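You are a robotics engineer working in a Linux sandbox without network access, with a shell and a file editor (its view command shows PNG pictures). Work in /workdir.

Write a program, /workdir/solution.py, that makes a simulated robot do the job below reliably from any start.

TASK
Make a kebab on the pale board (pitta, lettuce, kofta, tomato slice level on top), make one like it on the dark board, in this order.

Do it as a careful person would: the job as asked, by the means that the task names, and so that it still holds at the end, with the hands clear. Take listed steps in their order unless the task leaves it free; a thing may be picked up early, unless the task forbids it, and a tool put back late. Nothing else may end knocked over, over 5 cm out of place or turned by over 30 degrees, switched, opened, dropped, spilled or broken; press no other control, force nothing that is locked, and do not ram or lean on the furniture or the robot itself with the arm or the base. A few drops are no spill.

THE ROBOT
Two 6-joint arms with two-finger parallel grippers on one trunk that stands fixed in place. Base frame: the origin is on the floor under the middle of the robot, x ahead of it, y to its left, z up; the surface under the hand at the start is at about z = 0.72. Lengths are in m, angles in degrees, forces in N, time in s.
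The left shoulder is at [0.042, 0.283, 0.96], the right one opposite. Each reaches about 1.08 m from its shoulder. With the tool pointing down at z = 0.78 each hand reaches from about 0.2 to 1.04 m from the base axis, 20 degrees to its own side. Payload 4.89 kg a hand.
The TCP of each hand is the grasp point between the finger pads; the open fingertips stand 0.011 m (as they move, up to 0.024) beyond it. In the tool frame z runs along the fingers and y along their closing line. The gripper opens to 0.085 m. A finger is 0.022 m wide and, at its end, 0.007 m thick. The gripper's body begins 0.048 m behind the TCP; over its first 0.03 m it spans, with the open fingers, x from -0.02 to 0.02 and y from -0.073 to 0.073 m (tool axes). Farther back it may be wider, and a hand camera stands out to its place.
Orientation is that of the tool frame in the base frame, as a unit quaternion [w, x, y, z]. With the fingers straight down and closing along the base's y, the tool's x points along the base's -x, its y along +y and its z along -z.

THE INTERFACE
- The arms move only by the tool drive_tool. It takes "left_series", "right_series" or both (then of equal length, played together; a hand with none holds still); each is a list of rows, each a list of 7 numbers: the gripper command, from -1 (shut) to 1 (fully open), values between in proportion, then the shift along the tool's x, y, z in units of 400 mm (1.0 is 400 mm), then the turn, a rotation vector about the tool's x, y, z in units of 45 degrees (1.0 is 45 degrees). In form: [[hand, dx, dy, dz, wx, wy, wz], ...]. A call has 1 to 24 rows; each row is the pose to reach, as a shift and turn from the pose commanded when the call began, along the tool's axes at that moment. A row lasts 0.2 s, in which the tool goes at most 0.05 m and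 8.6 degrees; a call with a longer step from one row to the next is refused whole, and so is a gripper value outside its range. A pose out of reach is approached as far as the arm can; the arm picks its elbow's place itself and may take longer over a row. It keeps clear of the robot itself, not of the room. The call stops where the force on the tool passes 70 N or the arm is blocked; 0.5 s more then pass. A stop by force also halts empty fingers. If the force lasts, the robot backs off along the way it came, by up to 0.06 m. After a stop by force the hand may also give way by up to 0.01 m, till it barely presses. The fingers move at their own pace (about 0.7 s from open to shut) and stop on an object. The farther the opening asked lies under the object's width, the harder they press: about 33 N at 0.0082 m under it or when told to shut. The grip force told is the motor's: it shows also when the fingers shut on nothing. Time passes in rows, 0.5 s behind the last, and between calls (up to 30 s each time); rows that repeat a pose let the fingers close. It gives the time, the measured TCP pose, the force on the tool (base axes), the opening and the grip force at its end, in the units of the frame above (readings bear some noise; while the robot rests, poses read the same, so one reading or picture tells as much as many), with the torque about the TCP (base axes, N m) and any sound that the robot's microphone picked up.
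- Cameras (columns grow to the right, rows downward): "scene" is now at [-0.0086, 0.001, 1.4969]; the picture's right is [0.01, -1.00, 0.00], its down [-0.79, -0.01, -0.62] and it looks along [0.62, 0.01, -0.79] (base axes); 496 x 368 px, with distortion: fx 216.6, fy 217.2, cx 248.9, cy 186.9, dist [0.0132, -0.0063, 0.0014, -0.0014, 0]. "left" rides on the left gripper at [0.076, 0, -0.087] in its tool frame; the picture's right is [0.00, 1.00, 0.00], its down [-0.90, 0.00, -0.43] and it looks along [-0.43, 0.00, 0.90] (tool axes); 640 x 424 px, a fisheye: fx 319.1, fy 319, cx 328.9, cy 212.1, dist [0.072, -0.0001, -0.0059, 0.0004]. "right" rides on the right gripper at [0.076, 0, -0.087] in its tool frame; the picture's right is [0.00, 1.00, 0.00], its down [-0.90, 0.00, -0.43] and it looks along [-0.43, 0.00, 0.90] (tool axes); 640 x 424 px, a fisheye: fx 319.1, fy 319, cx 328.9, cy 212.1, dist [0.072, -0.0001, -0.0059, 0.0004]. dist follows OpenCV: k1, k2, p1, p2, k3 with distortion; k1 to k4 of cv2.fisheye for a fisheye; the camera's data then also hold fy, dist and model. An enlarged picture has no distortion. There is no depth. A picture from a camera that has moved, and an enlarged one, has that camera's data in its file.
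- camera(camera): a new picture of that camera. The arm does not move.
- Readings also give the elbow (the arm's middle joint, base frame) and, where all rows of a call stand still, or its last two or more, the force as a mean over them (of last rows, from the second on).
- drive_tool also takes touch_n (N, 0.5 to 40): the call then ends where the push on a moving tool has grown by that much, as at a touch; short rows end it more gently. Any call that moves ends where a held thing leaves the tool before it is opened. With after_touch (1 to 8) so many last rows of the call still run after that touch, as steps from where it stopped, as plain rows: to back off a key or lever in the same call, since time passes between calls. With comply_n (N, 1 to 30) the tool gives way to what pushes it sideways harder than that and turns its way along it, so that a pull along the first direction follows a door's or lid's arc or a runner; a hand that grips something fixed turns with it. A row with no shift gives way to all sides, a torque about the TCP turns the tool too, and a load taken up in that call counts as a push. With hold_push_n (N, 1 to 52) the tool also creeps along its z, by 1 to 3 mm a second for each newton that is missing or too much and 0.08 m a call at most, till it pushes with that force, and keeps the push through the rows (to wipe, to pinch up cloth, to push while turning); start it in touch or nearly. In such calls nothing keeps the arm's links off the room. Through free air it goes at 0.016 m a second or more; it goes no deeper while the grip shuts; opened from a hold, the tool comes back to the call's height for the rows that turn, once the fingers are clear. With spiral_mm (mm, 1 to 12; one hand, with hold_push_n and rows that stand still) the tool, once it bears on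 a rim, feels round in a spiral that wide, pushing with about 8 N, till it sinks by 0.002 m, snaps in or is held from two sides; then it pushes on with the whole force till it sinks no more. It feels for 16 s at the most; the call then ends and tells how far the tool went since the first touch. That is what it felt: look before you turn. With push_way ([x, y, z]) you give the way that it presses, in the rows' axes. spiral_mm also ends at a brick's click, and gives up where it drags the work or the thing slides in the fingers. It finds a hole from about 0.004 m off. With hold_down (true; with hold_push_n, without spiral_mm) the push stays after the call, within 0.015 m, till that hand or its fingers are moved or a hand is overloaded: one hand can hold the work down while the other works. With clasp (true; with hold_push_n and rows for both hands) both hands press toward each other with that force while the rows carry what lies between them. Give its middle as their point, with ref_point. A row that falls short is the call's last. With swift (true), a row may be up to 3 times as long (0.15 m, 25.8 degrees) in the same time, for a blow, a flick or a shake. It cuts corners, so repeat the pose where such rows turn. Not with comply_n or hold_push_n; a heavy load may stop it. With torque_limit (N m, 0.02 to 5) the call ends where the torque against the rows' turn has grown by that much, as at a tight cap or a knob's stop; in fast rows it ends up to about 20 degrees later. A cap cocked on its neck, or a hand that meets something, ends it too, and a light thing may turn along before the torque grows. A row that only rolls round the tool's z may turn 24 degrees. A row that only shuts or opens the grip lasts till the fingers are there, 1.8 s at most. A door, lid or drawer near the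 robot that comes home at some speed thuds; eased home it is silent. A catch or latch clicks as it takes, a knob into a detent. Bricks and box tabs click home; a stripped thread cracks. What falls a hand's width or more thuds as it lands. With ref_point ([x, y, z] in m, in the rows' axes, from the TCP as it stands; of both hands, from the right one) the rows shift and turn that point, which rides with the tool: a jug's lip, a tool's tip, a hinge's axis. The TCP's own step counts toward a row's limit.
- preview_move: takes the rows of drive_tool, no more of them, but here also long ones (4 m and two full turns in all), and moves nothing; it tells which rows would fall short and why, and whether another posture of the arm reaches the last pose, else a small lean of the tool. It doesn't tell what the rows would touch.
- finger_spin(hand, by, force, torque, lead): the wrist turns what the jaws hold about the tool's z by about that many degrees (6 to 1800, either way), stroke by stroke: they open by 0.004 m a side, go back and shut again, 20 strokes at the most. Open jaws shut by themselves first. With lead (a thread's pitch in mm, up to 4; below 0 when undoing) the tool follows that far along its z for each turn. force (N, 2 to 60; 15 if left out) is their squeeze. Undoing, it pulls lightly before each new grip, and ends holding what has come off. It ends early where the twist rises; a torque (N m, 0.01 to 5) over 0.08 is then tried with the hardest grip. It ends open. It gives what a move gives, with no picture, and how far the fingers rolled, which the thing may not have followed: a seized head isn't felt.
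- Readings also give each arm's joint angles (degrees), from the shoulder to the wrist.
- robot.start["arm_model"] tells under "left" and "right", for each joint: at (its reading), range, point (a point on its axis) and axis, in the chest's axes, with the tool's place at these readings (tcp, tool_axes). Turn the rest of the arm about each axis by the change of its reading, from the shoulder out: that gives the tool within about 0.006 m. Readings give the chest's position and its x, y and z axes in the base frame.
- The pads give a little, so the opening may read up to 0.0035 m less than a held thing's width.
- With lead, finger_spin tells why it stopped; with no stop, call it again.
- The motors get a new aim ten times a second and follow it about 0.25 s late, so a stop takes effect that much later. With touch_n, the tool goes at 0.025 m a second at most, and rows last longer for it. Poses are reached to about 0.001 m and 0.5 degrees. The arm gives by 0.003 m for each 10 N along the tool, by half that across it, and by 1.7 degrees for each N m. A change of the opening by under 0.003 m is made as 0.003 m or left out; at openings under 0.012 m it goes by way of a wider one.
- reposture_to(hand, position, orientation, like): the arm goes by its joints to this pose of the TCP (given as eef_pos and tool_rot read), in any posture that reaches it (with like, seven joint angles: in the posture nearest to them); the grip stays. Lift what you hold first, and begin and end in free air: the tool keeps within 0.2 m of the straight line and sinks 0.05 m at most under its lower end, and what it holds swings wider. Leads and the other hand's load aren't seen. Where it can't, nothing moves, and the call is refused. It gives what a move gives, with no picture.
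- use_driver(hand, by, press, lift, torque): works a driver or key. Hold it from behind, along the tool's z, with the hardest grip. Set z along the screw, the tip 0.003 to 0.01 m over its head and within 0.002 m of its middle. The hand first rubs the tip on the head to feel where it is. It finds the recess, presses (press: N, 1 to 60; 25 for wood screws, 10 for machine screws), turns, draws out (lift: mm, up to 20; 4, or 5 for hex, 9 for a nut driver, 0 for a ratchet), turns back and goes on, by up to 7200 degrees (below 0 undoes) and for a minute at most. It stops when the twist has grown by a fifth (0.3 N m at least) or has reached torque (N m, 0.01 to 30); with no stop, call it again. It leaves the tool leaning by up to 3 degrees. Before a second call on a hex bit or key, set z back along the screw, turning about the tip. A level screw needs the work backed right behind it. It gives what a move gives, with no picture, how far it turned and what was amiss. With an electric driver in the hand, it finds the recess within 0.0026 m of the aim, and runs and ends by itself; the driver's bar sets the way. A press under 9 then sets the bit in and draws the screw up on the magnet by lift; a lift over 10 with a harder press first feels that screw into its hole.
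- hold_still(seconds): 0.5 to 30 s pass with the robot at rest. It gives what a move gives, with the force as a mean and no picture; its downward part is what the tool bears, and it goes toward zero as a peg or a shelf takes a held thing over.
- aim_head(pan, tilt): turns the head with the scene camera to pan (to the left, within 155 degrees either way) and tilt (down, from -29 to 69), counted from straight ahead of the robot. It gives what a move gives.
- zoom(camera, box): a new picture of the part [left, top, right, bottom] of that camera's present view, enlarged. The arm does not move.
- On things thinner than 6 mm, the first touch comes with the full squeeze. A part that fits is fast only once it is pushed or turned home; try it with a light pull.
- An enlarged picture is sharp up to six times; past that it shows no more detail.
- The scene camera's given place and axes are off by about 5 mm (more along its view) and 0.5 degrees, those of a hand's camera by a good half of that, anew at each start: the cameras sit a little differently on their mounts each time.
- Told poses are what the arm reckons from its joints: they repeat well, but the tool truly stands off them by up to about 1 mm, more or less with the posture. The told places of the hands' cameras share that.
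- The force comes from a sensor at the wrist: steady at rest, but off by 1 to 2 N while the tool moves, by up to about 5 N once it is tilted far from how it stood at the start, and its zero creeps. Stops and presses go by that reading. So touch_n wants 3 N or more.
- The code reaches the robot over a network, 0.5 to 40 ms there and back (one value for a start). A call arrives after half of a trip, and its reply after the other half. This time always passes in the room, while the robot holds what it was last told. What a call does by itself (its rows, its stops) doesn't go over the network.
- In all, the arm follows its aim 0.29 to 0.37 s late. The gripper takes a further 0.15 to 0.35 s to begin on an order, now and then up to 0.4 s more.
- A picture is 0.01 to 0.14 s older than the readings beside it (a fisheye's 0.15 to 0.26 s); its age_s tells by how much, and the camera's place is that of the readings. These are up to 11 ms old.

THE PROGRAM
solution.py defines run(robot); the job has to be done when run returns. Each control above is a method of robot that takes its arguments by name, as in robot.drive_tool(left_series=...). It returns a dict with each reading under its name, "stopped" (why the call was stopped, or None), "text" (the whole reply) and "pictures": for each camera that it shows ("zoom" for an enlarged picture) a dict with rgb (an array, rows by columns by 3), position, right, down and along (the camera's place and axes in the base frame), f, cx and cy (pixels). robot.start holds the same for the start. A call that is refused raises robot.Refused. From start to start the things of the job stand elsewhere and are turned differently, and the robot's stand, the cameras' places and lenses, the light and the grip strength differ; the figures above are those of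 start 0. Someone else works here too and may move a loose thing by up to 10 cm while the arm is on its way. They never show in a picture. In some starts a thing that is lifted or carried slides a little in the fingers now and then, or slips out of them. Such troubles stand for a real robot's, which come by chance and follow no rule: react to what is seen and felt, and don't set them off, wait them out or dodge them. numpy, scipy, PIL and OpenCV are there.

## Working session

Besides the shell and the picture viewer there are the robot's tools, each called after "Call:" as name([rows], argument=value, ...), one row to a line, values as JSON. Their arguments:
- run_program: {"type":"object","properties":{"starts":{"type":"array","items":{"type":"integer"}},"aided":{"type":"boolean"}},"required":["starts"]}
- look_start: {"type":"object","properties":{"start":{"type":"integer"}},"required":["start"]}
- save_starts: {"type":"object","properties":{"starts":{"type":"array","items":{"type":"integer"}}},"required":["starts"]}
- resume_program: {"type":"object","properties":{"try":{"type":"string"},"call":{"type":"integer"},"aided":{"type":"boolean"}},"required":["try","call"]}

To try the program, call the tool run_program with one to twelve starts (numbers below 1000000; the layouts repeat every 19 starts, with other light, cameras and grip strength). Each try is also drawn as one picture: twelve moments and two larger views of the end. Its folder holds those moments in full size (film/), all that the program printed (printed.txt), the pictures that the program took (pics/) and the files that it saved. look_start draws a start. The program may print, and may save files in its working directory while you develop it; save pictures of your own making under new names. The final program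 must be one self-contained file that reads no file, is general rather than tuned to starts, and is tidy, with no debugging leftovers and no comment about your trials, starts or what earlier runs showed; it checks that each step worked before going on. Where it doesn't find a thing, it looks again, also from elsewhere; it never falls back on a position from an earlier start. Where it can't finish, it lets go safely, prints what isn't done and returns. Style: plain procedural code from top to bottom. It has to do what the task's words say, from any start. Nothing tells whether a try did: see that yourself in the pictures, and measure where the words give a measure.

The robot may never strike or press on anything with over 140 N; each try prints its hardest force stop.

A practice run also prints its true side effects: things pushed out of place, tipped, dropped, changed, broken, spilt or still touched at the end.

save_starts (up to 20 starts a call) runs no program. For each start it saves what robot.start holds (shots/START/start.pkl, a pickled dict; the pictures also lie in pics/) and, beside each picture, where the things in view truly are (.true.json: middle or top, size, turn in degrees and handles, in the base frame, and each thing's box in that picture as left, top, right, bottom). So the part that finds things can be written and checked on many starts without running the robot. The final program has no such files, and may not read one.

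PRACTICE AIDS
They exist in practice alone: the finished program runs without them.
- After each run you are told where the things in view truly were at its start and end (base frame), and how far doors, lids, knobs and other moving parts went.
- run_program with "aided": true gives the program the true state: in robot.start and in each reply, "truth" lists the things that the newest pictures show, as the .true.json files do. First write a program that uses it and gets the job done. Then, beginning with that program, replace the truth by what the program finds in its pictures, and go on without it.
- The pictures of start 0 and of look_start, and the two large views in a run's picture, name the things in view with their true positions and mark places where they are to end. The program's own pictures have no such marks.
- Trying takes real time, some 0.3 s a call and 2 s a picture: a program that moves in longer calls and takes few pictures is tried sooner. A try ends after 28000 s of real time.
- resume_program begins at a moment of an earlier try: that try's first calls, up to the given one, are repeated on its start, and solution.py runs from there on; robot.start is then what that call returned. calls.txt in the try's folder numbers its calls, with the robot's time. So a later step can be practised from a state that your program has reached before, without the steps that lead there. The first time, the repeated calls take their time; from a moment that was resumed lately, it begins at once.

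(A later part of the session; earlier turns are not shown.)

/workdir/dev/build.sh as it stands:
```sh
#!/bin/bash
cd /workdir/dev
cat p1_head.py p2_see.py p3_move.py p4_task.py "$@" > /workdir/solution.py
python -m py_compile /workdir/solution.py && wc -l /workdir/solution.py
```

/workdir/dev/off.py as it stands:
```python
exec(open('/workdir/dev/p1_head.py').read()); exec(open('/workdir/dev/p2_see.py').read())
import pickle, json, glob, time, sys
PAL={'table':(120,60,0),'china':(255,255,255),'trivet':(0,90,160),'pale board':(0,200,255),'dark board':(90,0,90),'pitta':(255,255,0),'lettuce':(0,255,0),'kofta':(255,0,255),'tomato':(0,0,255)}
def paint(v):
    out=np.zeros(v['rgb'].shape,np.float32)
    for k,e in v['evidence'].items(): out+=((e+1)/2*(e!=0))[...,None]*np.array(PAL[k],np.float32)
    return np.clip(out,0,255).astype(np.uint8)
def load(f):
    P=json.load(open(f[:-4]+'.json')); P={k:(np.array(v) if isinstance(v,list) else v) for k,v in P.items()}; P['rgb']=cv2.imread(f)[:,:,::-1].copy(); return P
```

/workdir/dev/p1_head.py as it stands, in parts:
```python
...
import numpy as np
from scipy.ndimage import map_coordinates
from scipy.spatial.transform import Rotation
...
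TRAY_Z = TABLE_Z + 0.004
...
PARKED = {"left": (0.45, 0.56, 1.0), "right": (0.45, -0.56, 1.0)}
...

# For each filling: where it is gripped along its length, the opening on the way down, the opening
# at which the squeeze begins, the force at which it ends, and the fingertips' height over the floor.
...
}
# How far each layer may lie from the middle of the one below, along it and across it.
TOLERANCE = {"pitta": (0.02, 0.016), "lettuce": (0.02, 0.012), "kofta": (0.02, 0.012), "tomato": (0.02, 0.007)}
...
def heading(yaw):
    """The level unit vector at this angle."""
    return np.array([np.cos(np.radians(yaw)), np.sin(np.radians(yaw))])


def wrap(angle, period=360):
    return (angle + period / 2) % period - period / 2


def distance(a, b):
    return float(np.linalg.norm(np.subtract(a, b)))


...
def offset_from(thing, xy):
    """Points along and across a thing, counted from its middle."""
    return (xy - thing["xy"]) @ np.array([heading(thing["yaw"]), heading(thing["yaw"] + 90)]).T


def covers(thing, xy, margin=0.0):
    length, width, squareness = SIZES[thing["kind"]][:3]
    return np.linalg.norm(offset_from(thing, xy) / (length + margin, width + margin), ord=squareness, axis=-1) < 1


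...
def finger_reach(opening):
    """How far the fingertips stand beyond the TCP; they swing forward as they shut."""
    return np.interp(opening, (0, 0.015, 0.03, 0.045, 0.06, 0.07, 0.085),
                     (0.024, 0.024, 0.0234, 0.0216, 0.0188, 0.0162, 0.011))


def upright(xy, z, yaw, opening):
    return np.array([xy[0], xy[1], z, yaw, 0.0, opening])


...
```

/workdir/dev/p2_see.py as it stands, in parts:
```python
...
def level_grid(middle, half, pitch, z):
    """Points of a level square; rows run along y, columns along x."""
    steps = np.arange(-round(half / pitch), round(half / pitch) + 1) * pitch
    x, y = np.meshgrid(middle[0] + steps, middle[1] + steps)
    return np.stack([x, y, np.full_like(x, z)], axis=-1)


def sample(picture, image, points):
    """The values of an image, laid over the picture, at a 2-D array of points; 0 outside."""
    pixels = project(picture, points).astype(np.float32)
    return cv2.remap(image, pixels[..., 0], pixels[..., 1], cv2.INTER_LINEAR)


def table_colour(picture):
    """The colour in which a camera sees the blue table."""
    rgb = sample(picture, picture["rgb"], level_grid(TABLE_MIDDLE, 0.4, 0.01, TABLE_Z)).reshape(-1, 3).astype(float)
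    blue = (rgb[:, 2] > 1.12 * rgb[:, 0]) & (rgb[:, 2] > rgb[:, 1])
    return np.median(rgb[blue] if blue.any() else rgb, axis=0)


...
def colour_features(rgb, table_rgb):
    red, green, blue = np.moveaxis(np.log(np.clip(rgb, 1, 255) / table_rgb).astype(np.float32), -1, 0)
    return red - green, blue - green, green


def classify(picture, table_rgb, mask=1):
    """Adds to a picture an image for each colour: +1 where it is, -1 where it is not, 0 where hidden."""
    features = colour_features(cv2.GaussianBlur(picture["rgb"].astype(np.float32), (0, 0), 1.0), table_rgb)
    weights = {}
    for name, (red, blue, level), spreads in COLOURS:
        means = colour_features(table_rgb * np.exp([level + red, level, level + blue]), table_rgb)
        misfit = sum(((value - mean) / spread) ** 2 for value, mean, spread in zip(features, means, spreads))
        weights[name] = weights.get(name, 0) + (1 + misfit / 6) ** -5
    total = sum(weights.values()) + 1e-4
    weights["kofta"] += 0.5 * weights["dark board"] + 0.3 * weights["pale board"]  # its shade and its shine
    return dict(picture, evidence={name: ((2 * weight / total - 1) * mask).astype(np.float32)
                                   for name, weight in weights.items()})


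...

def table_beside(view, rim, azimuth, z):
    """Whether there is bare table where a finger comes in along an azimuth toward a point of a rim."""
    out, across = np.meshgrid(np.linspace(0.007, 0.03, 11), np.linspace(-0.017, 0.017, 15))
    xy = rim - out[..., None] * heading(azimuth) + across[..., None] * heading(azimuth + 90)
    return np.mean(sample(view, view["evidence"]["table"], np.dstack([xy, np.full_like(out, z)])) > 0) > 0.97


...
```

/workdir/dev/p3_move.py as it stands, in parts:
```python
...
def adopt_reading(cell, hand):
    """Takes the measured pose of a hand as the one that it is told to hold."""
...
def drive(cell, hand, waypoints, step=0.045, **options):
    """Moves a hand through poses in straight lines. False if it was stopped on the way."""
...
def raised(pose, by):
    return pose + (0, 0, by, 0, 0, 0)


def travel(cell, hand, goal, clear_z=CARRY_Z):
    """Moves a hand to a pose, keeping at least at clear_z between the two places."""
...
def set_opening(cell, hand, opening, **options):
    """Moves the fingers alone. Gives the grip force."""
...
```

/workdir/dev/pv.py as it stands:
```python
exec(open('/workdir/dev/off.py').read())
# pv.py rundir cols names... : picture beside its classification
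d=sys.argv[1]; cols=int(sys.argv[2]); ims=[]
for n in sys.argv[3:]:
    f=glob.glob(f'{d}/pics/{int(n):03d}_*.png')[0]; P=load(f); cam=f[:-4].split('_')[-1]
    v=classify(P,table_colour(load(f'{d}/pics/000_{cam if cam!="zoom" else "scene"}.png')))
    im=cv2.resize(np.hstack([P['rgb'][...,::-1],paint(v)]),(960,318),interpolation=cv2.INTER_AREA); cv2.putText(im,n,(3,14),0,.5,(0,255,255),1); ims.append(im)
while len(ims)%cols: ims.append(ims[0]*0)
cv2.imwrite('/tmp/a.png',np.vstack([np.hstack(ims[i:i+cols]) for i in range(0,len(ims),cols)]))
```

View /tmp/a.png

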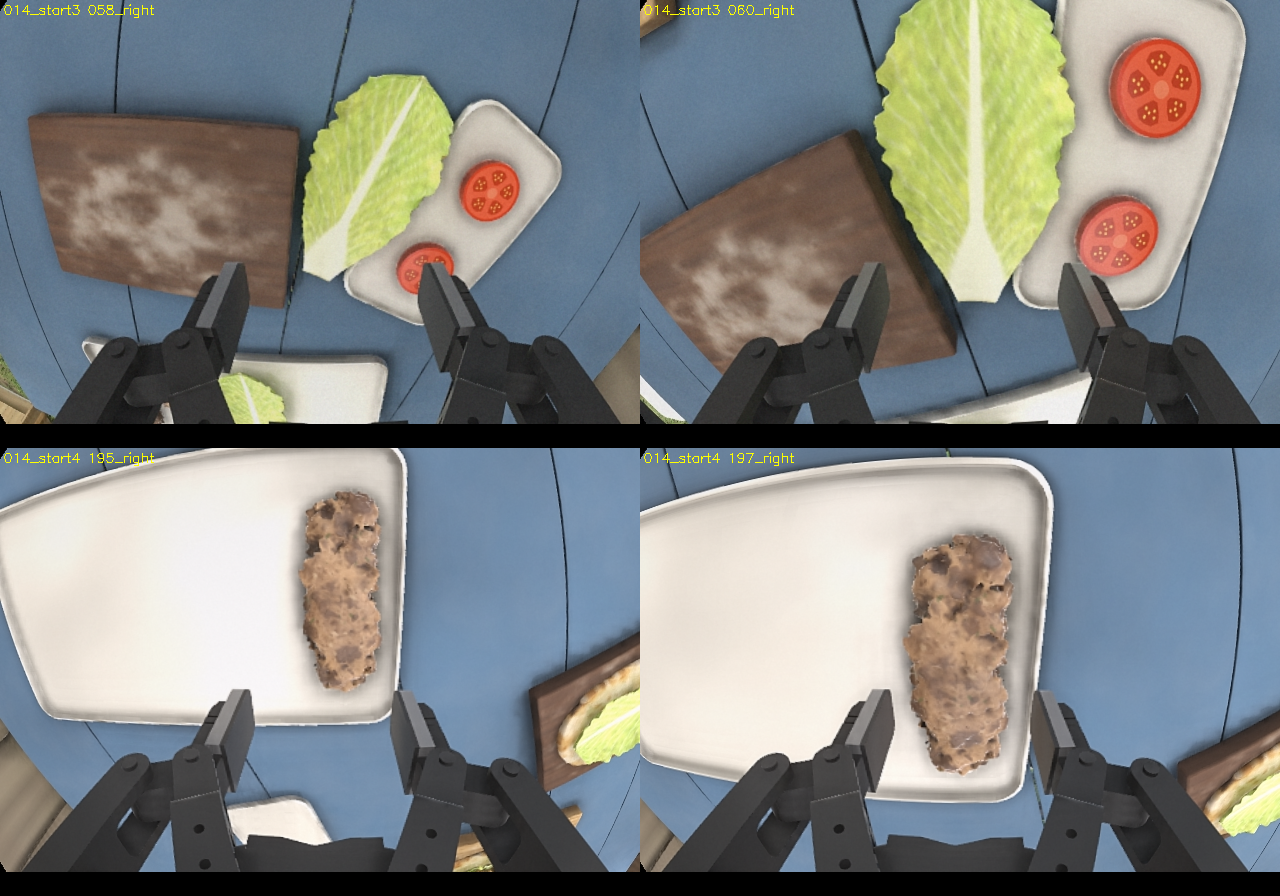

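```bash
cd /workdir; python dev/pv.py runs/014_start3 1 8 13 40; cp /tmp/a.png /tmp/b.png; python dev/pv.py runs/014_start4 1 8 113 5; python -c "
import cv2,numpy as np
cv2.imwrite('/tmp/a.png',np.hstack([cv2.imread('/tmp/b.png'),cv2.imread('/tmp/a.png')]))"
```

```text
(no output)
```

View /tmp/a.png

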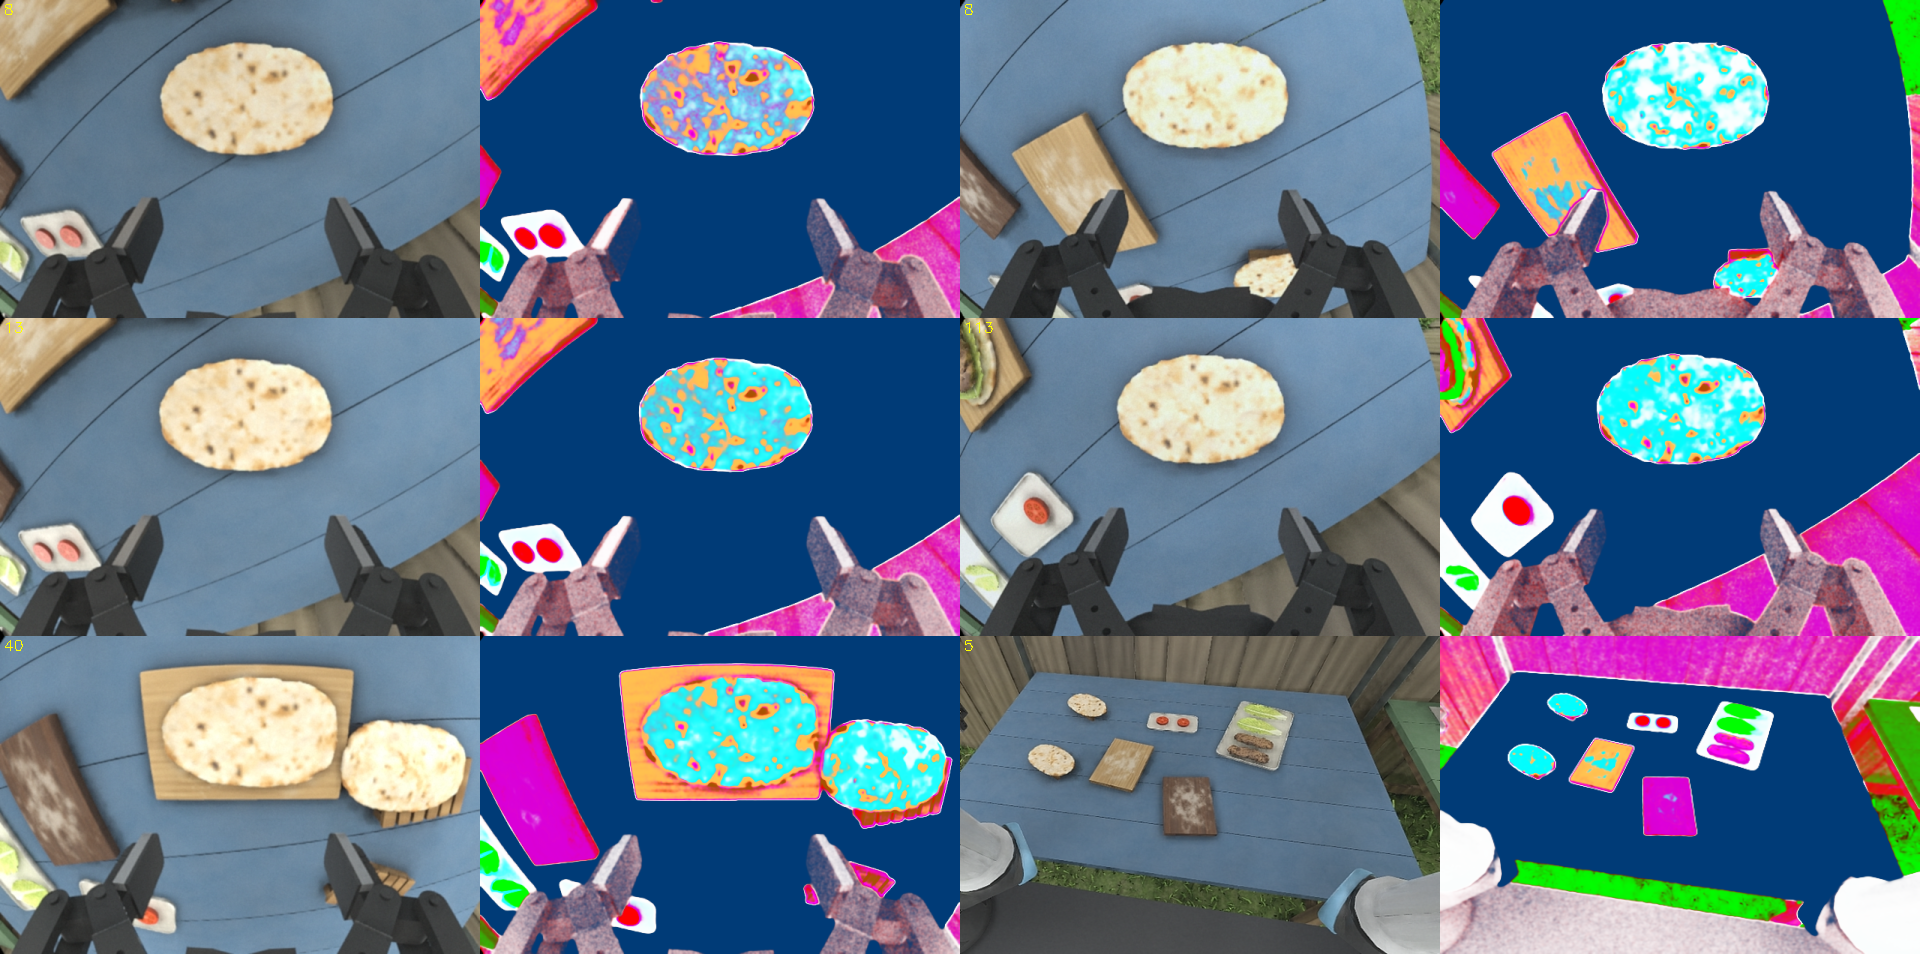

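```bash
cd /workdir; cat > /tmp/t.py <<'E'
exec(open('/workdir/dev/off.py').read())
for d in ['013_start0','014_start3','014_start4','014_start9']:
  for cam in ('left','right'):
    print(d,cam,' '.join(f"{f.split('/')[-1][:3]}:{','.join(str(int(v)) for v in table_colour(load(f)))}" for f in sorted(glob.glob(f'runs/{d}/pics/*_{cam}.png'))[:14]))
E
python /tmp/t.py
```

```text
013_start0 left 000:98,120,142 008:109,132,156 009:100,122,143 012:109,132,154 025:107,131,155 037:110,134,158 112:104,128,150 113:104,128,150 115:107,130,153 118:105,129,152 131:110,135,159 142:116,142,167
013_start0 right 000:86,111,133 042:89,114,138 044:91,116,140 053:82,105,126 061:94,120,144 065:100,127,153 067:97,123,149 077:96,122,147 085:87,111,133 088:92,118,142 091:88,113,136 099:91,116,140 107:90,114,138 147:96,122,146
014_start3 left 000:114,143,168 008:98,123,144 011:113,141,166 013:107,135,158 014:113,142,166 016:104,131,152 029:116,146,170 040:109,138,161
014_start3 right 000:101,125,148 045:93,116,138 047:99,124,147 058:95,117,139 060:99,121,142 066:100,124,147 068:97,118,140 074:109,133,158 076:95,117,138 082:94,116,137 084:100,122,144 089:90,111,131 092:103,126,148 097:100,123,146
014_start4 left 000:103,133,160 008:103,131,157 009:121,154,184 012:110,139,166 024:105,135,163 035:108,139,167 113:100,128,153 114:107,136,163 116:105,133,160 142:106,136,163 155:102,131,158 165:100,129,155 167:110,141,170 169:106,136,164
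014_start4 right 000:114,140,168 042:121,147,176 045:103,124,148 054:114,140,167 062:111,136,163 066:113,138,166 068:127,156,186 077:117,143,171 085:111,137,163 089:124,152,181 091:116,143,171 099:110,135,162 108:116,143,171 174:111,136,163
014_start9 left 000:91,114,135 008:99,124,146 009:98,122,145 011:100,124,146 024:101,126,149 035:100,124,147 110:98,122,144 111:105,130,153 113:97,120,141 125:91,114,135 135:99,124,147
014_start9 right 000:110,137,164 040:124,154,185 042:107,133,161 051:109,135,161 059:112,139,167 063:111,138,166 065:101,123,147 074:115,143,171 082:108,134,162 086:111,138,165 088:108,133,159 097:110,136,164 105:115,143,172 140:116,145,174
```

```bash
cd /workdir/dev; df -h /workdir | tail -1; cat > e9.py <<'E'
def mkcell(robot):
    start = robot.start
    cell = {"robot": robot, "reading": start, "pose": {}, "frame": {}, "mount": {}, "table": {}, "stock": {}, "stacks": {}}
    for hand in PARKED:
        cell["pose"][hand] = upright((0, 0), 0, 0, start[hand+"_width"])
        adopt_reading(cell, hand)
    return cell
def things(r, name):
    T = r["truth"]; T = T["things"] if isinstance(T, dict) else T
    return [t for t in T if name in t["name"]]
def run(robot):
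    cell = mkcell(robot); h = "right"
    leaf = min(things(robot.start, "leaf"), key=lambda t: t["centre"][0]); print(leaf)
    for station, w, up in [(-0.038,0.063,0.008),(-0.038,0.063,0.012),(-0.038,0.063,0.016),(-0.05,0.056,0.0015),(-0.06,0.046,0.0015),(-0.07,0.036,0.0015),(-0.06,0.046,0.008),(0.055,0.072,0.0015),(0.065,0.06,0.0015),(0.065,0.06,0.008),(0.0,0.077,0.0015)]:
        xy = np.array(leaf["centre"][:2]); yaw = leaf["yaw"] + 180
        p = xy + station * heading(yaw); hy = wrap(yaw, 180)
        op = min(w + 0.008, 0.085)
        over = upright(p, TRAY_Z + 0.025, hy, op)
        travel(cell, h, over)
        drive(cell, h, [raised(over, -0.03)], step=0.003, touch_n=3)
        floor = cell["pose"][h][2]
        if floor > TRAY_Z + 0.005:
            print(station, "blocked at", floor); drive(cell, h, [over]); continue
        drive(cell, h, [raised(over, floor - over[2] + up + finger_reach(w - 0.003) - finger_reach(op))])
        log = []
        for c in range(12):
            f = set_opening(cell, h, w - 0.0032 * c); log.append((round(w - 0.0032 * c, 4), cell["reading"][h + "_width"], f))
            if f > 3.5: break
        at = cell["pose"][h]
        drive(cell, h, [raised(at, 0.03)])
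        r = robot.camera(camera=h)
        T = things(r if "truth" in r else cell["reading"], "leaf"); t = min(T, key=lambda t: distance(t["centre"][:2], xy))
        print(station, up, "floor", round(floor, 4), log[-3:], "lifted", t["centre"], t["yaw"], t["tilt"], "gf", cell["reading"][h + "_grip_force"], "F", cell["reading"][h+"_force"])
        drive(cell, h, [at], step=0.01); set_opening(cell, h, op); drive(cell, h, [raised(at, 0.03)])
        r = robot.camera(camera=h)
        T = things(r if "truth" in r else cell["reading"], "leaf"); leaf = min(T, key=lambda t: distance(t["centre"][:2], xy))
E
./build.sh e9.py
```

```text
/dev/vda        252G  1.7G   80G   3% /
762 /workdir/solution.py
```

Call:
run_program(starts=[3], aided=true)

```text
start 3: the program ran to its end; ended at 178 s after 137 calls; force stops 0; side effects: none; picture: runs/015_start3/film.png
truly, at the start (base frame, m): warm pitta middle [0.55, 0.214, 0.745]; warm pitta middle [0.746, 0.192, 0.751]; cos lettuce leaf middle [0.63, -0.489, 0.732], turned -78.0 degrees; cos lettuce leaf middle [0.727, -0.468, 0.732], turned -78.0 degrees; lamb kofta middle [0.481, -0.524, 0.734]; lamb kofta middle [0.551, -0.511, 0.733]; tomato slice middle [0.771, -0.183, 0.729]; tomato slice middle [0.746, -0.255, 0.729]; pale board middle [0.498, 0.034, 0.729], turned -98.0 degrees; dark board middle [0.536, -0.249, 0.729], turned 5.0 degrees; white fillings tray middle [0.608, -0.495, 0.726], turned -78.0 degrees; slatted trivet middle [0.585, 0.25, 0.734], turned -90.0 degrees; slatted trivet middle [0.746, 0.193, 0.734], turned -120.0 degrees; white tomato dish middle [0.759, -0.219, 0.724], turned -109.0 degrees
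truly, at the end (base frame, m): warm pitta middle [0.55, 0.214, 0.745]; warm pitta middle [0.746, 0.192, 0.751]; cos lettuce leaf middle [0.646, -0.464, 0.732], turned -33.0 degrees; cos lettuce leaf middle [0.742, -0.457, 0.732], turned -74.0 degrees; lamb kofta middle [0.481, -0.524, 0.734]; lamb kofta middle [0.551, -0.511, 0.733]; tomato slice middle [0.771, -0.183, 0.729]; tomato slice middle [0.746, -0.255, 0.729]; pale board middle [0.498, 0.034, 0.729], turned -98.0 degrees; dark board middle [0.536, -0.249, 0.729], turned 5.0 degrees; white fillings tray middle [0.608, -0.495, 0.726], turned -78.0 degrees; white tomato dish middle [0.759, -0.219, 0.724], turned -109.0 degrees; slatted trivet middle [0.585, 0.25, 0.734], turned -90.0 degrees; slatted trivet middle [0.746, 0.193, 0.734], turned -120.0 degrees
{'name': 'cos lettuce leaf', 'centre': [0.63, -0.489, 0.732], 'size': [0.157, 0.082, 0.016], 'yaw': -78.0, 'tilt': 0, 'foot_top_z': [0.724, 0.74]}
-0.038 0.008 floor 0.7237 [(0.0342, 0.034, 0.1), (0.031, 0.0307, 0.0), (0.0278, 0.0281, 0.7)] lifted [0.647, -0.479, 0.732] -84.0 2 gf 0.0 F [-0.2, -0.1, -0.1]
-0.038 0.012 floor 0.724 [(0.0342, 0.034, 0.1), (0.031, 0.0307, 0.1), (0.0278, 0.0281, 0.1)] lifted [0.652, -0.468, 0.732] -60.0 3 gf 0.1 F [0.2, 0.0, -0.2]
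-0.038 0.016 floor 0.7275 [(0.0342, 0.034, 0.0), (0.031, 0.0307, 0.1), (0.0278, 0.0281, 0.0)] lifted [0.652, -0.466, 0.732] -59.0 3 gf 0.1 F [0.2, 0.2, -0.4]
-0.05 0.0015 floor 0.7277 [(0.056, 0.0578, 2.1), (0.0528, 0.0561, 6.2)] lifted [0.652, -0.467, 0.761] -59.0 0 gf 6.5 F [0.0, 0.0, -0.2]
-0.06 0.0015 floor 0.7271 [(0.046, 0.0475, 3.5), (0.0428, 0.0455, 6.6)] lifted [0.65, -0.467, 0.762] -59.0 1 gf 6.4 F [-0.1, 0.0, 0.5]
-0.07 0.0015 floor 0.7242 [(0.036, 0.037, 2.1), (0.0328, 0.0356, 6.3)] lifted [0.647, -0.464, 0.763] -59.0 1 gf 6.2 F [0.2, 0.2, -0.7]
-0.06 0.008 floor 0.7239 [(0.0172, 0.0168, 0.0), (0.014, 0.0135, 0.1), (0.0108, 0.0109, 0.1)] lifted [0.656, -0.455, 0.733] -53.0 7 gf 0.1 F [0.4, 0.4, -0.5]
0.055 blocked at 0.7316669978747591
0.065 blocked at 0.73178053473146
0.065 blocked at 0.7318800669093063
0.0 0.0015 floor 0.7237 [(0.077, 0.0789, 3.2), (0.0738, 0.0769, 6.5)] lifted [0.647, -0.463, 0.761] -34.0 1 gf 5.8 F [0.2, 0.0, -0.2]
```

```bash
cd /workdir/dev; grep -l hold_push e*.py; cat e8.py | head -70; ls /workdir/runs/009_start0 /workdir/runs/011_start22; cut -c1-220 /workdir/runs/011_start22/printed.txt | head -50
```

```text
e6.py

def run(robot):
    init(robot); h='left'; c=np.array([0.55,0.214,0.745])
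    zoom_at('scene',c,42,robot.start['pictures']['scene'])
    move(h,c+[0,0,0.13],DOWN); pic(h)
    move(h,c+[0.0,0.12,0.15],Rz(-90)@DOWN)
    move(h,c+[0.0,0.14,0.05],Rz(-90)@Ry(-45)@DOWN); P=pic(h); zoom_at(h,c,130,P)
    move(h,c+[0.0,0.0,0.2],DOWN)
    move(h,c+[0.0,-0.14,0.15],Rz(90)@DOWN)
    move(h,c+[0.0,-0.15,0.06],Rz(90)@Ry(-45)@DOWN); P=pic(h); zoom_at(h,c,130,P)
/workdir/runs/009_start0:
calls.txt
film
film.png
pics
printed.txt
solution.py

/workdir/runs/011_start22:
calls.txt
film
film.png
pics
printed.txt
solution.py
```

```bash
cd /workdir/dev; cat e6.py; for d in /workdir/runs/0*; do grep -q "hold_push_n=3" $d/solution.py && { echo $d; cut -c1-200 $d/printed.txt | tail -32; }; done
```

```text
def st(tag,h='left'):
    r=S['last']; print(tag,'p',r[h+'_eef_pos'],'F',r[h+'_force'],'w',r[h+'_width'],'gf',r[h+'_grip_force'],(r['stopped'] or '')[:70])
def pit():
    t=[a for a in truth('pitta') if a['centre'][0]<0.75][0]; print('    ',t['centre'],t['corners'],t['top_z']); return t
def tcp(low,R,w):
    up=R[:,1]*np.sign(R[2,1]); return low+up*w/2-R[:,2]*tip(w)
def run(robot):
    init(robot); h='left'
    Ps=robot.start['pictures']['scene']
    move('right', [0.33, -0.05, 0.95], Rz(60)@DOWN)
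    move('right', [0.38, -0.0, 0.86], Rz(35)@Ry(-35)@DOWN); info('right'); P=pic('right')
    def look(tag,X): st(tag); zoom_at('right',X,110,P); return pit()
    c=np.array([0.524,0.403,0.751]); az=-83; phi=50
    u=Rz(az)@[1,0,0]; Z=np.array([0,0,1.])
    R=sideR(az,phi,-1); w=0.034
    edge=c-u*0.084
    low=edge+u*0.010-Z*0.016
    move(h,tcp(low,R,w)-u*0.03+Z*0.1,sideR(az,89.9,-1),w)
    move(h,tcp(low,R,w)-u*0.02,R); move(h,tcp(low,R,w),step=0.01); look('in',edge)
    low=low+Z*0.012
    move(h,tcp(low,R,0.014),w=0.014,hold=3); look('half',edge)
    move(h,tcp(low,R,0.008),w=0.008,hold=3); look('shut',edge)
    path(h,[(tcp(low+u*0.15*(1-np.cos(a))*0.9+Z*0.15*np.sin(a),R,0.002),R,None) for a in np.radians([15,30,45,60,75])]+[(tcp(c+Z*0.19,R,0.002),R,None)],step=0.03)
    look('hang',c+Z*0.1)
    b=np.array([0.622,0.167,0.738]); az=-87; u=Rz(az)@[1,0,0]; R=sideR(az,phi,-1)
    far=b+u*0.08
    move(h,tcp(far+Z*0.2,R,0.002),R,step=0.03); look('over',b+Z*0.08)
    L=0.152
    path(h,[(tcp(far-u*L*np.cos(a)+Z*(0.006+L*np.sin(a)),R,0.002),R,None) for a in np.radians([90,75,60])],step=0.02); look('60',b+Z*0.08)
    path(h,[(tcp(far-u*L*np.cos(a)+Z*(0.006+L*np.sin(a)),R,0.002),R,None) for a in np.radians([45,30,15,0])],step=0.02); look('0',b)
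    low=far-u*L+Z*0.006
    move(h,tcp(low,R,0.02),w=0.02,hold=3); look('open',b)
    move(h,tcp(low-u*0.025+Z*0.005,R,0.02),step=0.01); move(h,tcp(low-u*0.025+Z*0.08,R,0.02)); t=look('clear',b)
    # top pinch, one finger off the end
    c=np.array(t['centre']); R=sideR(az,90,-1); w=0.04
    X=c-u*0.083+u*0.017
    move(h,X+Z*0.06,R,w); move(h,X+Z*0.01,touch_n=3,step=0.005); look('press',b)
    move(h,w=0.005,hold=4,hold_push_n=3); look('pinch',b)
    S[h]['p'],_=meas(h)
    move(h,S[h]['p']+Z*0.06+u*0.01,step=0.02); look('lift',b)
    move(h,S[h]['p']-Z*0.058-u*0.01,step=0.02); move(h,w=0.04,hold=3); move(h,S[h]['p']+Z*0.06); t=look('down',b)
    # top pinch in the middle
    c=np.array(t['centre']); R=sideR(az+90,90,1); w=0.06
    move(h,c+Z*0.07,R,w); move(h,c+Z*0.01,touch_n=3,step=0.005); look('press',b)
    move(h,w=0.012,hold=4,hold_push_n=3); look('pinch',b)
    S[h]['p'],_=meas(h)
    move(h,S[h]['p']+Z*0.08,step=0.02); look('lift',b)
    move(h,S[h]['p']-Z*0.078,step=0.02); move(h,w=0.07,hold=3); move(h,S[h]['p']+Z*0.06); t=look('down',b)
/workdir/runs/008_start0
half p [0.5137, 0.4867, 0.7701] F [0.5, -1.1, 0.4] w 0.0139 gf 0.0 
     [0.524, 0.403, 0.751] [[0.543, 0.48, 0.751], [0.48, 0.467, 0.751], [0.505, 0.323, 0.75], [0.57, 0.34, 0.751]] 0.758
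shut p [0.5136, 0.4888, 0.7681] F [0.5, -1.3, 1.3] w 0.0017 gf 8.6 
     [0.524, 0.404, 0.752] [[0.544, 0.483, 0.755], [0.483, 0.475, 0.762], [0.505, 0.323, 0.75], [0.57, 0.34, 0.751]] 0.764
hang p [0.5223, 0.4179, 0.9602] F [0.7, -1.0, 0.2] w 0.0017 gf 9.0 
     [0.523, 0.4, 0.848] [[0.572, 0.406, 0.843], [0.474, 0.4, 0.809], [0.475, 0.395, 0.813], [0.571, 0.401, 0.819]] 0.951
over p [0.6259, 0.1014, 0.957] F [0.5, -1.3, -0.1] w 0.0013 gf 9.1 
     [0.627, 0.075, 0.842] [[0.584, 0.087, 0.881], [0.581, 0.074, 0.795], [0.676, 0.062, 0.792], [0.672, 0.078, 0.862]] 0.947
60 p [0.6214, 0.1776, 0.8946] F [0.6, -1.3, 0.2] w 0.0013 gf 8.7 
     [0.623, 0.138, 0.796] [[0.664, 0.161, 0.839], [0.579, 0.16, 0.837], [0.59, 0.095, 0.741], [0.662, 0.097, 0.741]] 0.885
0 p [0.6172, 0.2535, 0.7631] F [0.5, -0.8, 0.7] w 0.0013 gf 8.9 
     [0.622, 0.171, 0.743] [[0.647, 0.246, 0.749], [0.585, 0.243, 0.755], [0.595, 0.091, 0.74], [0.662, 0.1, 0.741]] 0.757
open p [0.6175, 0.2471, 0.7685] F [0.8, -0.7, 0.4] w 0.0201 gf 0.0 
     [0.622, 0.17, 0.742] [[0.647, 0.244, 0.749], [0.573, 0.227, 0.748], [0.595, 0.091, 0.74], [0.662, 0.1, 0.741]] 0.753
clear p [0.6167, 0.2713, 0.8489] F [0.6, -1.2, 0.4] w 0.0201 gf 0.1 
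     [0.622, 0.17, 0.741] [[0.647, 0.247, 0.739], [0.574, 0.229, 0.741], [0.595, 0.091, 0.74], [0.662, 0.1, 0.741]] 0.746
press p [0.6188, 0.2358, 0.7626] F [0.3, 0.7, 1.3] w 0.0399 gf 0.3 stopped in row 10 (left hand): the force on the tool changed by as muc
     [0.622, 0.17, 0.741] [[0.647, 0.247, 0.74], [0.582, 0.239, 0.742], [0.595, 0.091, 0.74], [0.662, 0.1, 0.741]] 0.746
pinch p [0.6184, 0.2353, 0.7645] F [0.0, -0.2, 3.3] w 0.0026 gf 2.0 
     [0.622, 0.175, 0.741] [[0.657, 0.24, 0.744], [0.572, 0.229, 0.744], [0.595, 0.095, 0.74], [0.662, 0.105, 0.741]] 0.747
lift p [0.6188, 0.226, 0.8234] F [-0.5, 0.0, -0.1] w 0.0017 gf 0.9 
     [0.624, 0.171, 0.755] [[0.655, 0.222, 0.804], [0.585, 0.233, 0.756], [0.595, 0.095, 0.74], [0.654, 0.097, 0.74]] 0.809
down p [0.6186, 0.2362, 0.8259] F [0.1, 0.4, 0.0] w 0.0399 gf 0.1 
     [0.624, 0.173, 0.741] [[0.665, 0.234, 0.743], [0.578, 0.23, 0.74], [0.595, 0.095, 0.74], [0.662, 0.105, 0.741]] 0.747
press p [0.624, 0.1728, 0.76] F [0.3, 0.6, 1.0] w 0.0601 gf 0.2 stopped in row 12 (left hand): the force on the tool changed by as muc
     [0.624, 0.173, 0.741] [[0.665, 0.234, 0.743], [0.578, 0.23, 0.74], [0.595, 0.095, 0.74], [0.662, 0.105, 0.741]] 0.747
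pinch p [0.6245, 0.173, 0.7651] F [0.5, -0.1, 2.8] w 0.0106 gf 1.2 
     [0.624, 0.174, 0.741] [[0.659, 0.24, 0.744], [0.586, 0.237, 0.741], [0.593, 0.097, 0.74], [0.655, 0.097, 0.74]] 0.746
lift p [0.6241, 0.1731, 0.8435] F [-0.4, 0.3, 0.0] w 0.0129 gf 0.2 
     [0.624, 0.174, 0.741] [[0.659, 0.24, 0.744], [0.586, 0.239, 0.741], [0.593, 0.097, 0.74], [0.662, 0.106, 0.741]] 0.746
down p [0.6235, 0.173, 0.8256] F [0.0, -0.1, -0.1] w 0.07 gf 0.0 
     [0.626, 0.174, 0.741] [[0.659, 0.24, 0.744], [0.586, 0.239, 0.741], [0.593, 0.097, 0.74], [0.662, 0.105, 0.741]] 0.746
```

```bash
cd /workdir/dev; mkdir -p v1; cp p?_*.py hooks.py v1/
python - <<'E'
import re
s=open('p1_head.py').read()
a=s.index("# For each filling: where it is gripped"); b=s.index("# How far each layer may lie")
s=s[:a]+'''# The grips on each filling, best first: the place along it, the turn of the hand and its width there.
GRIPS = {
    "lettuce": [(-0.038, 0, 0.063), (-0.05, 0, 0.058), (-0.06, 0, 0.049), (-0.07, 0, 0.038), (0.068, 0, 0.062)],
    "kofta": [(along, 0, 0.042) for along in (0, 0.022, -0.022)],
    "tomato": [(0, turn, 0.045) for turn in (0, 30, -30, 60, -60, 90)],
}
# For each filling: how far it surely gives in a light squeeze, the force at which the squeeze ends,
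# and the fingertips' height over its underside.
SQUEEZES = {"lettuce": (0.0, 3.5, 0.0015), "kofta": (0.006, 3.2, 0.004), "tomato": (0.0025, 2.5, 0.0015)}
'''+s[b:]
s=s.replace('''def covers(thing''','''def point_on(thing, along, across):
    return thing["xy"] + along * heading(thing["yaw"]) + across * heading(thing["yaw"] + 90)


def carried(thing, before, after):
    """A thing as it lies once what carries it has gone from one place and yaw to another."""
    return dict(thing, xy=point_on(after, *offset_from(before, thing["xy"])),
                yaw=thing["yaw"] + after["yaw"] - before["yaw"], z=thing["z"] + after["z"] - before["z"])


def place_of(pose):
    return {"xy": pose[:2], "z": pose[2], "yaw": pose[3]}


def covers(thing''')
open('p1_head.py','w').write(s)

s=open('p2_see.py').read()
s=s.replace('''def classify(picture, table_rgb, mask=1):''','''def classify(picture, mask=1):''')
s=s.replace('''    features = colour_features(cv2.Gauss''','''    table_rgb = table_colour(picture)
    features = colour_features(cv2.Gauss''')
s=s.replace('''def table_beside(''','''def clutter(view, thing):
    """A function that tells which share of some points near a thing is not on bare table or bare china."""
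    grid = level_grid(thing["xy"], 0.11, 0.001, thing["z"] + 0.004)
    table, china = (sample(view, view["evidence"][name], grid) > 0 for name in ("table", "china"))
    taken = ~(table | (china & ~binary_dilation(table, iterations=6)))
    return lambda xy: map_coordinates(taken.astype(float), ((xy - grid[0, 0, :2]) / 0.001).T[::-1], order=1).mean()


def table_beside(''')
open('p2_see.py','w').write(s)
s=open('p1_head.py').read().replace("from scipy.ndimage import map_coordinates","from scipy.ndimage import binary_dilation, map_coordinates")
open('p1_head.py','w').write(s)
E
cat > /tmp/t.py <<'E'
exec(open('/workdir/dev/off.py').read())
def blue_img(P):
    rgb=P['rgb'][::4,::4].reshape(-1,3).astype(float); b=(rgb[:,2]>1.25*rgb[:,0])&(rgb[:,2]>1.08*rgb[:,1]); return np.median(rgb[b],axis=0)
# level of the bright china and pitta against either normaliser
for d in ['013_start0','014_start3','014_start4','014_start9']:
  for cam in ('left','right'):
    A=[]
    for f in sorted(glob.glob(f'/workdir/runs/{d}/pics/*_{cam}.png')):
        P=load(f); t0=table_colour(P); t1=blue_img(P)
        fing=np.median(P['rgb'][395:420,:,:].reshape(-1,3).astype(float)[P['rgb'][395:420,:,:].reshape(-1,3).max(1)<90],axis=0)
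        A.append([np.log(t0[1]),np.log(t1[1]),np.log(fing[1]),np.log(t0[0]/t0[1]),np.log(t0[2]/t0[1]),np.log(t1[0]/t1[1]),np.log(t1[2]/t1[1])])
    A=np.array(A); print(d,cam,A.std(0).round(3),'t0-t1',(A[:,0]-A[:,1]).mean().round(3),(A[:,0]-A[:,1]).std().round(3))
E
python /tmp/t.py
```

```text
013_start0 left [0.042 0.038 0.037 0.006 0.004 0.006 0.002] t0-t1 -0.014 0.015
013_start0 right [0.052 0.054 0.086 0.005 0.004 0.006 0.005] t0-t1 -0.005 0.009
014_start3 left [0.052 0.049 0.082 0.004 0.004 0.004 0.003] t0-t1 -0.013 0.009
014_start3 right [0.041 0.043 0.059 0.007 0.004 0.004 0.004] t0-t1 -0.003 0.005
014_start4 left [0.045 0.058 0.079 0.006 0.004 0.005 0.003] t0-t1 -0.024 0.027
014_start4 right [0.062 0.065 0.083 0.005 0.003 0.003 0.003] t0-t1 0.017 0.015
014_start9 left [0.038 0.047 0.059 0.005 0.004 0.005 0.003] t0-t1 -0.017 0.023
014_start9 right [0.051 0.045 0.07  0.005 0.004 0.005 0.005] t0-t1 -0.0 0.023
```

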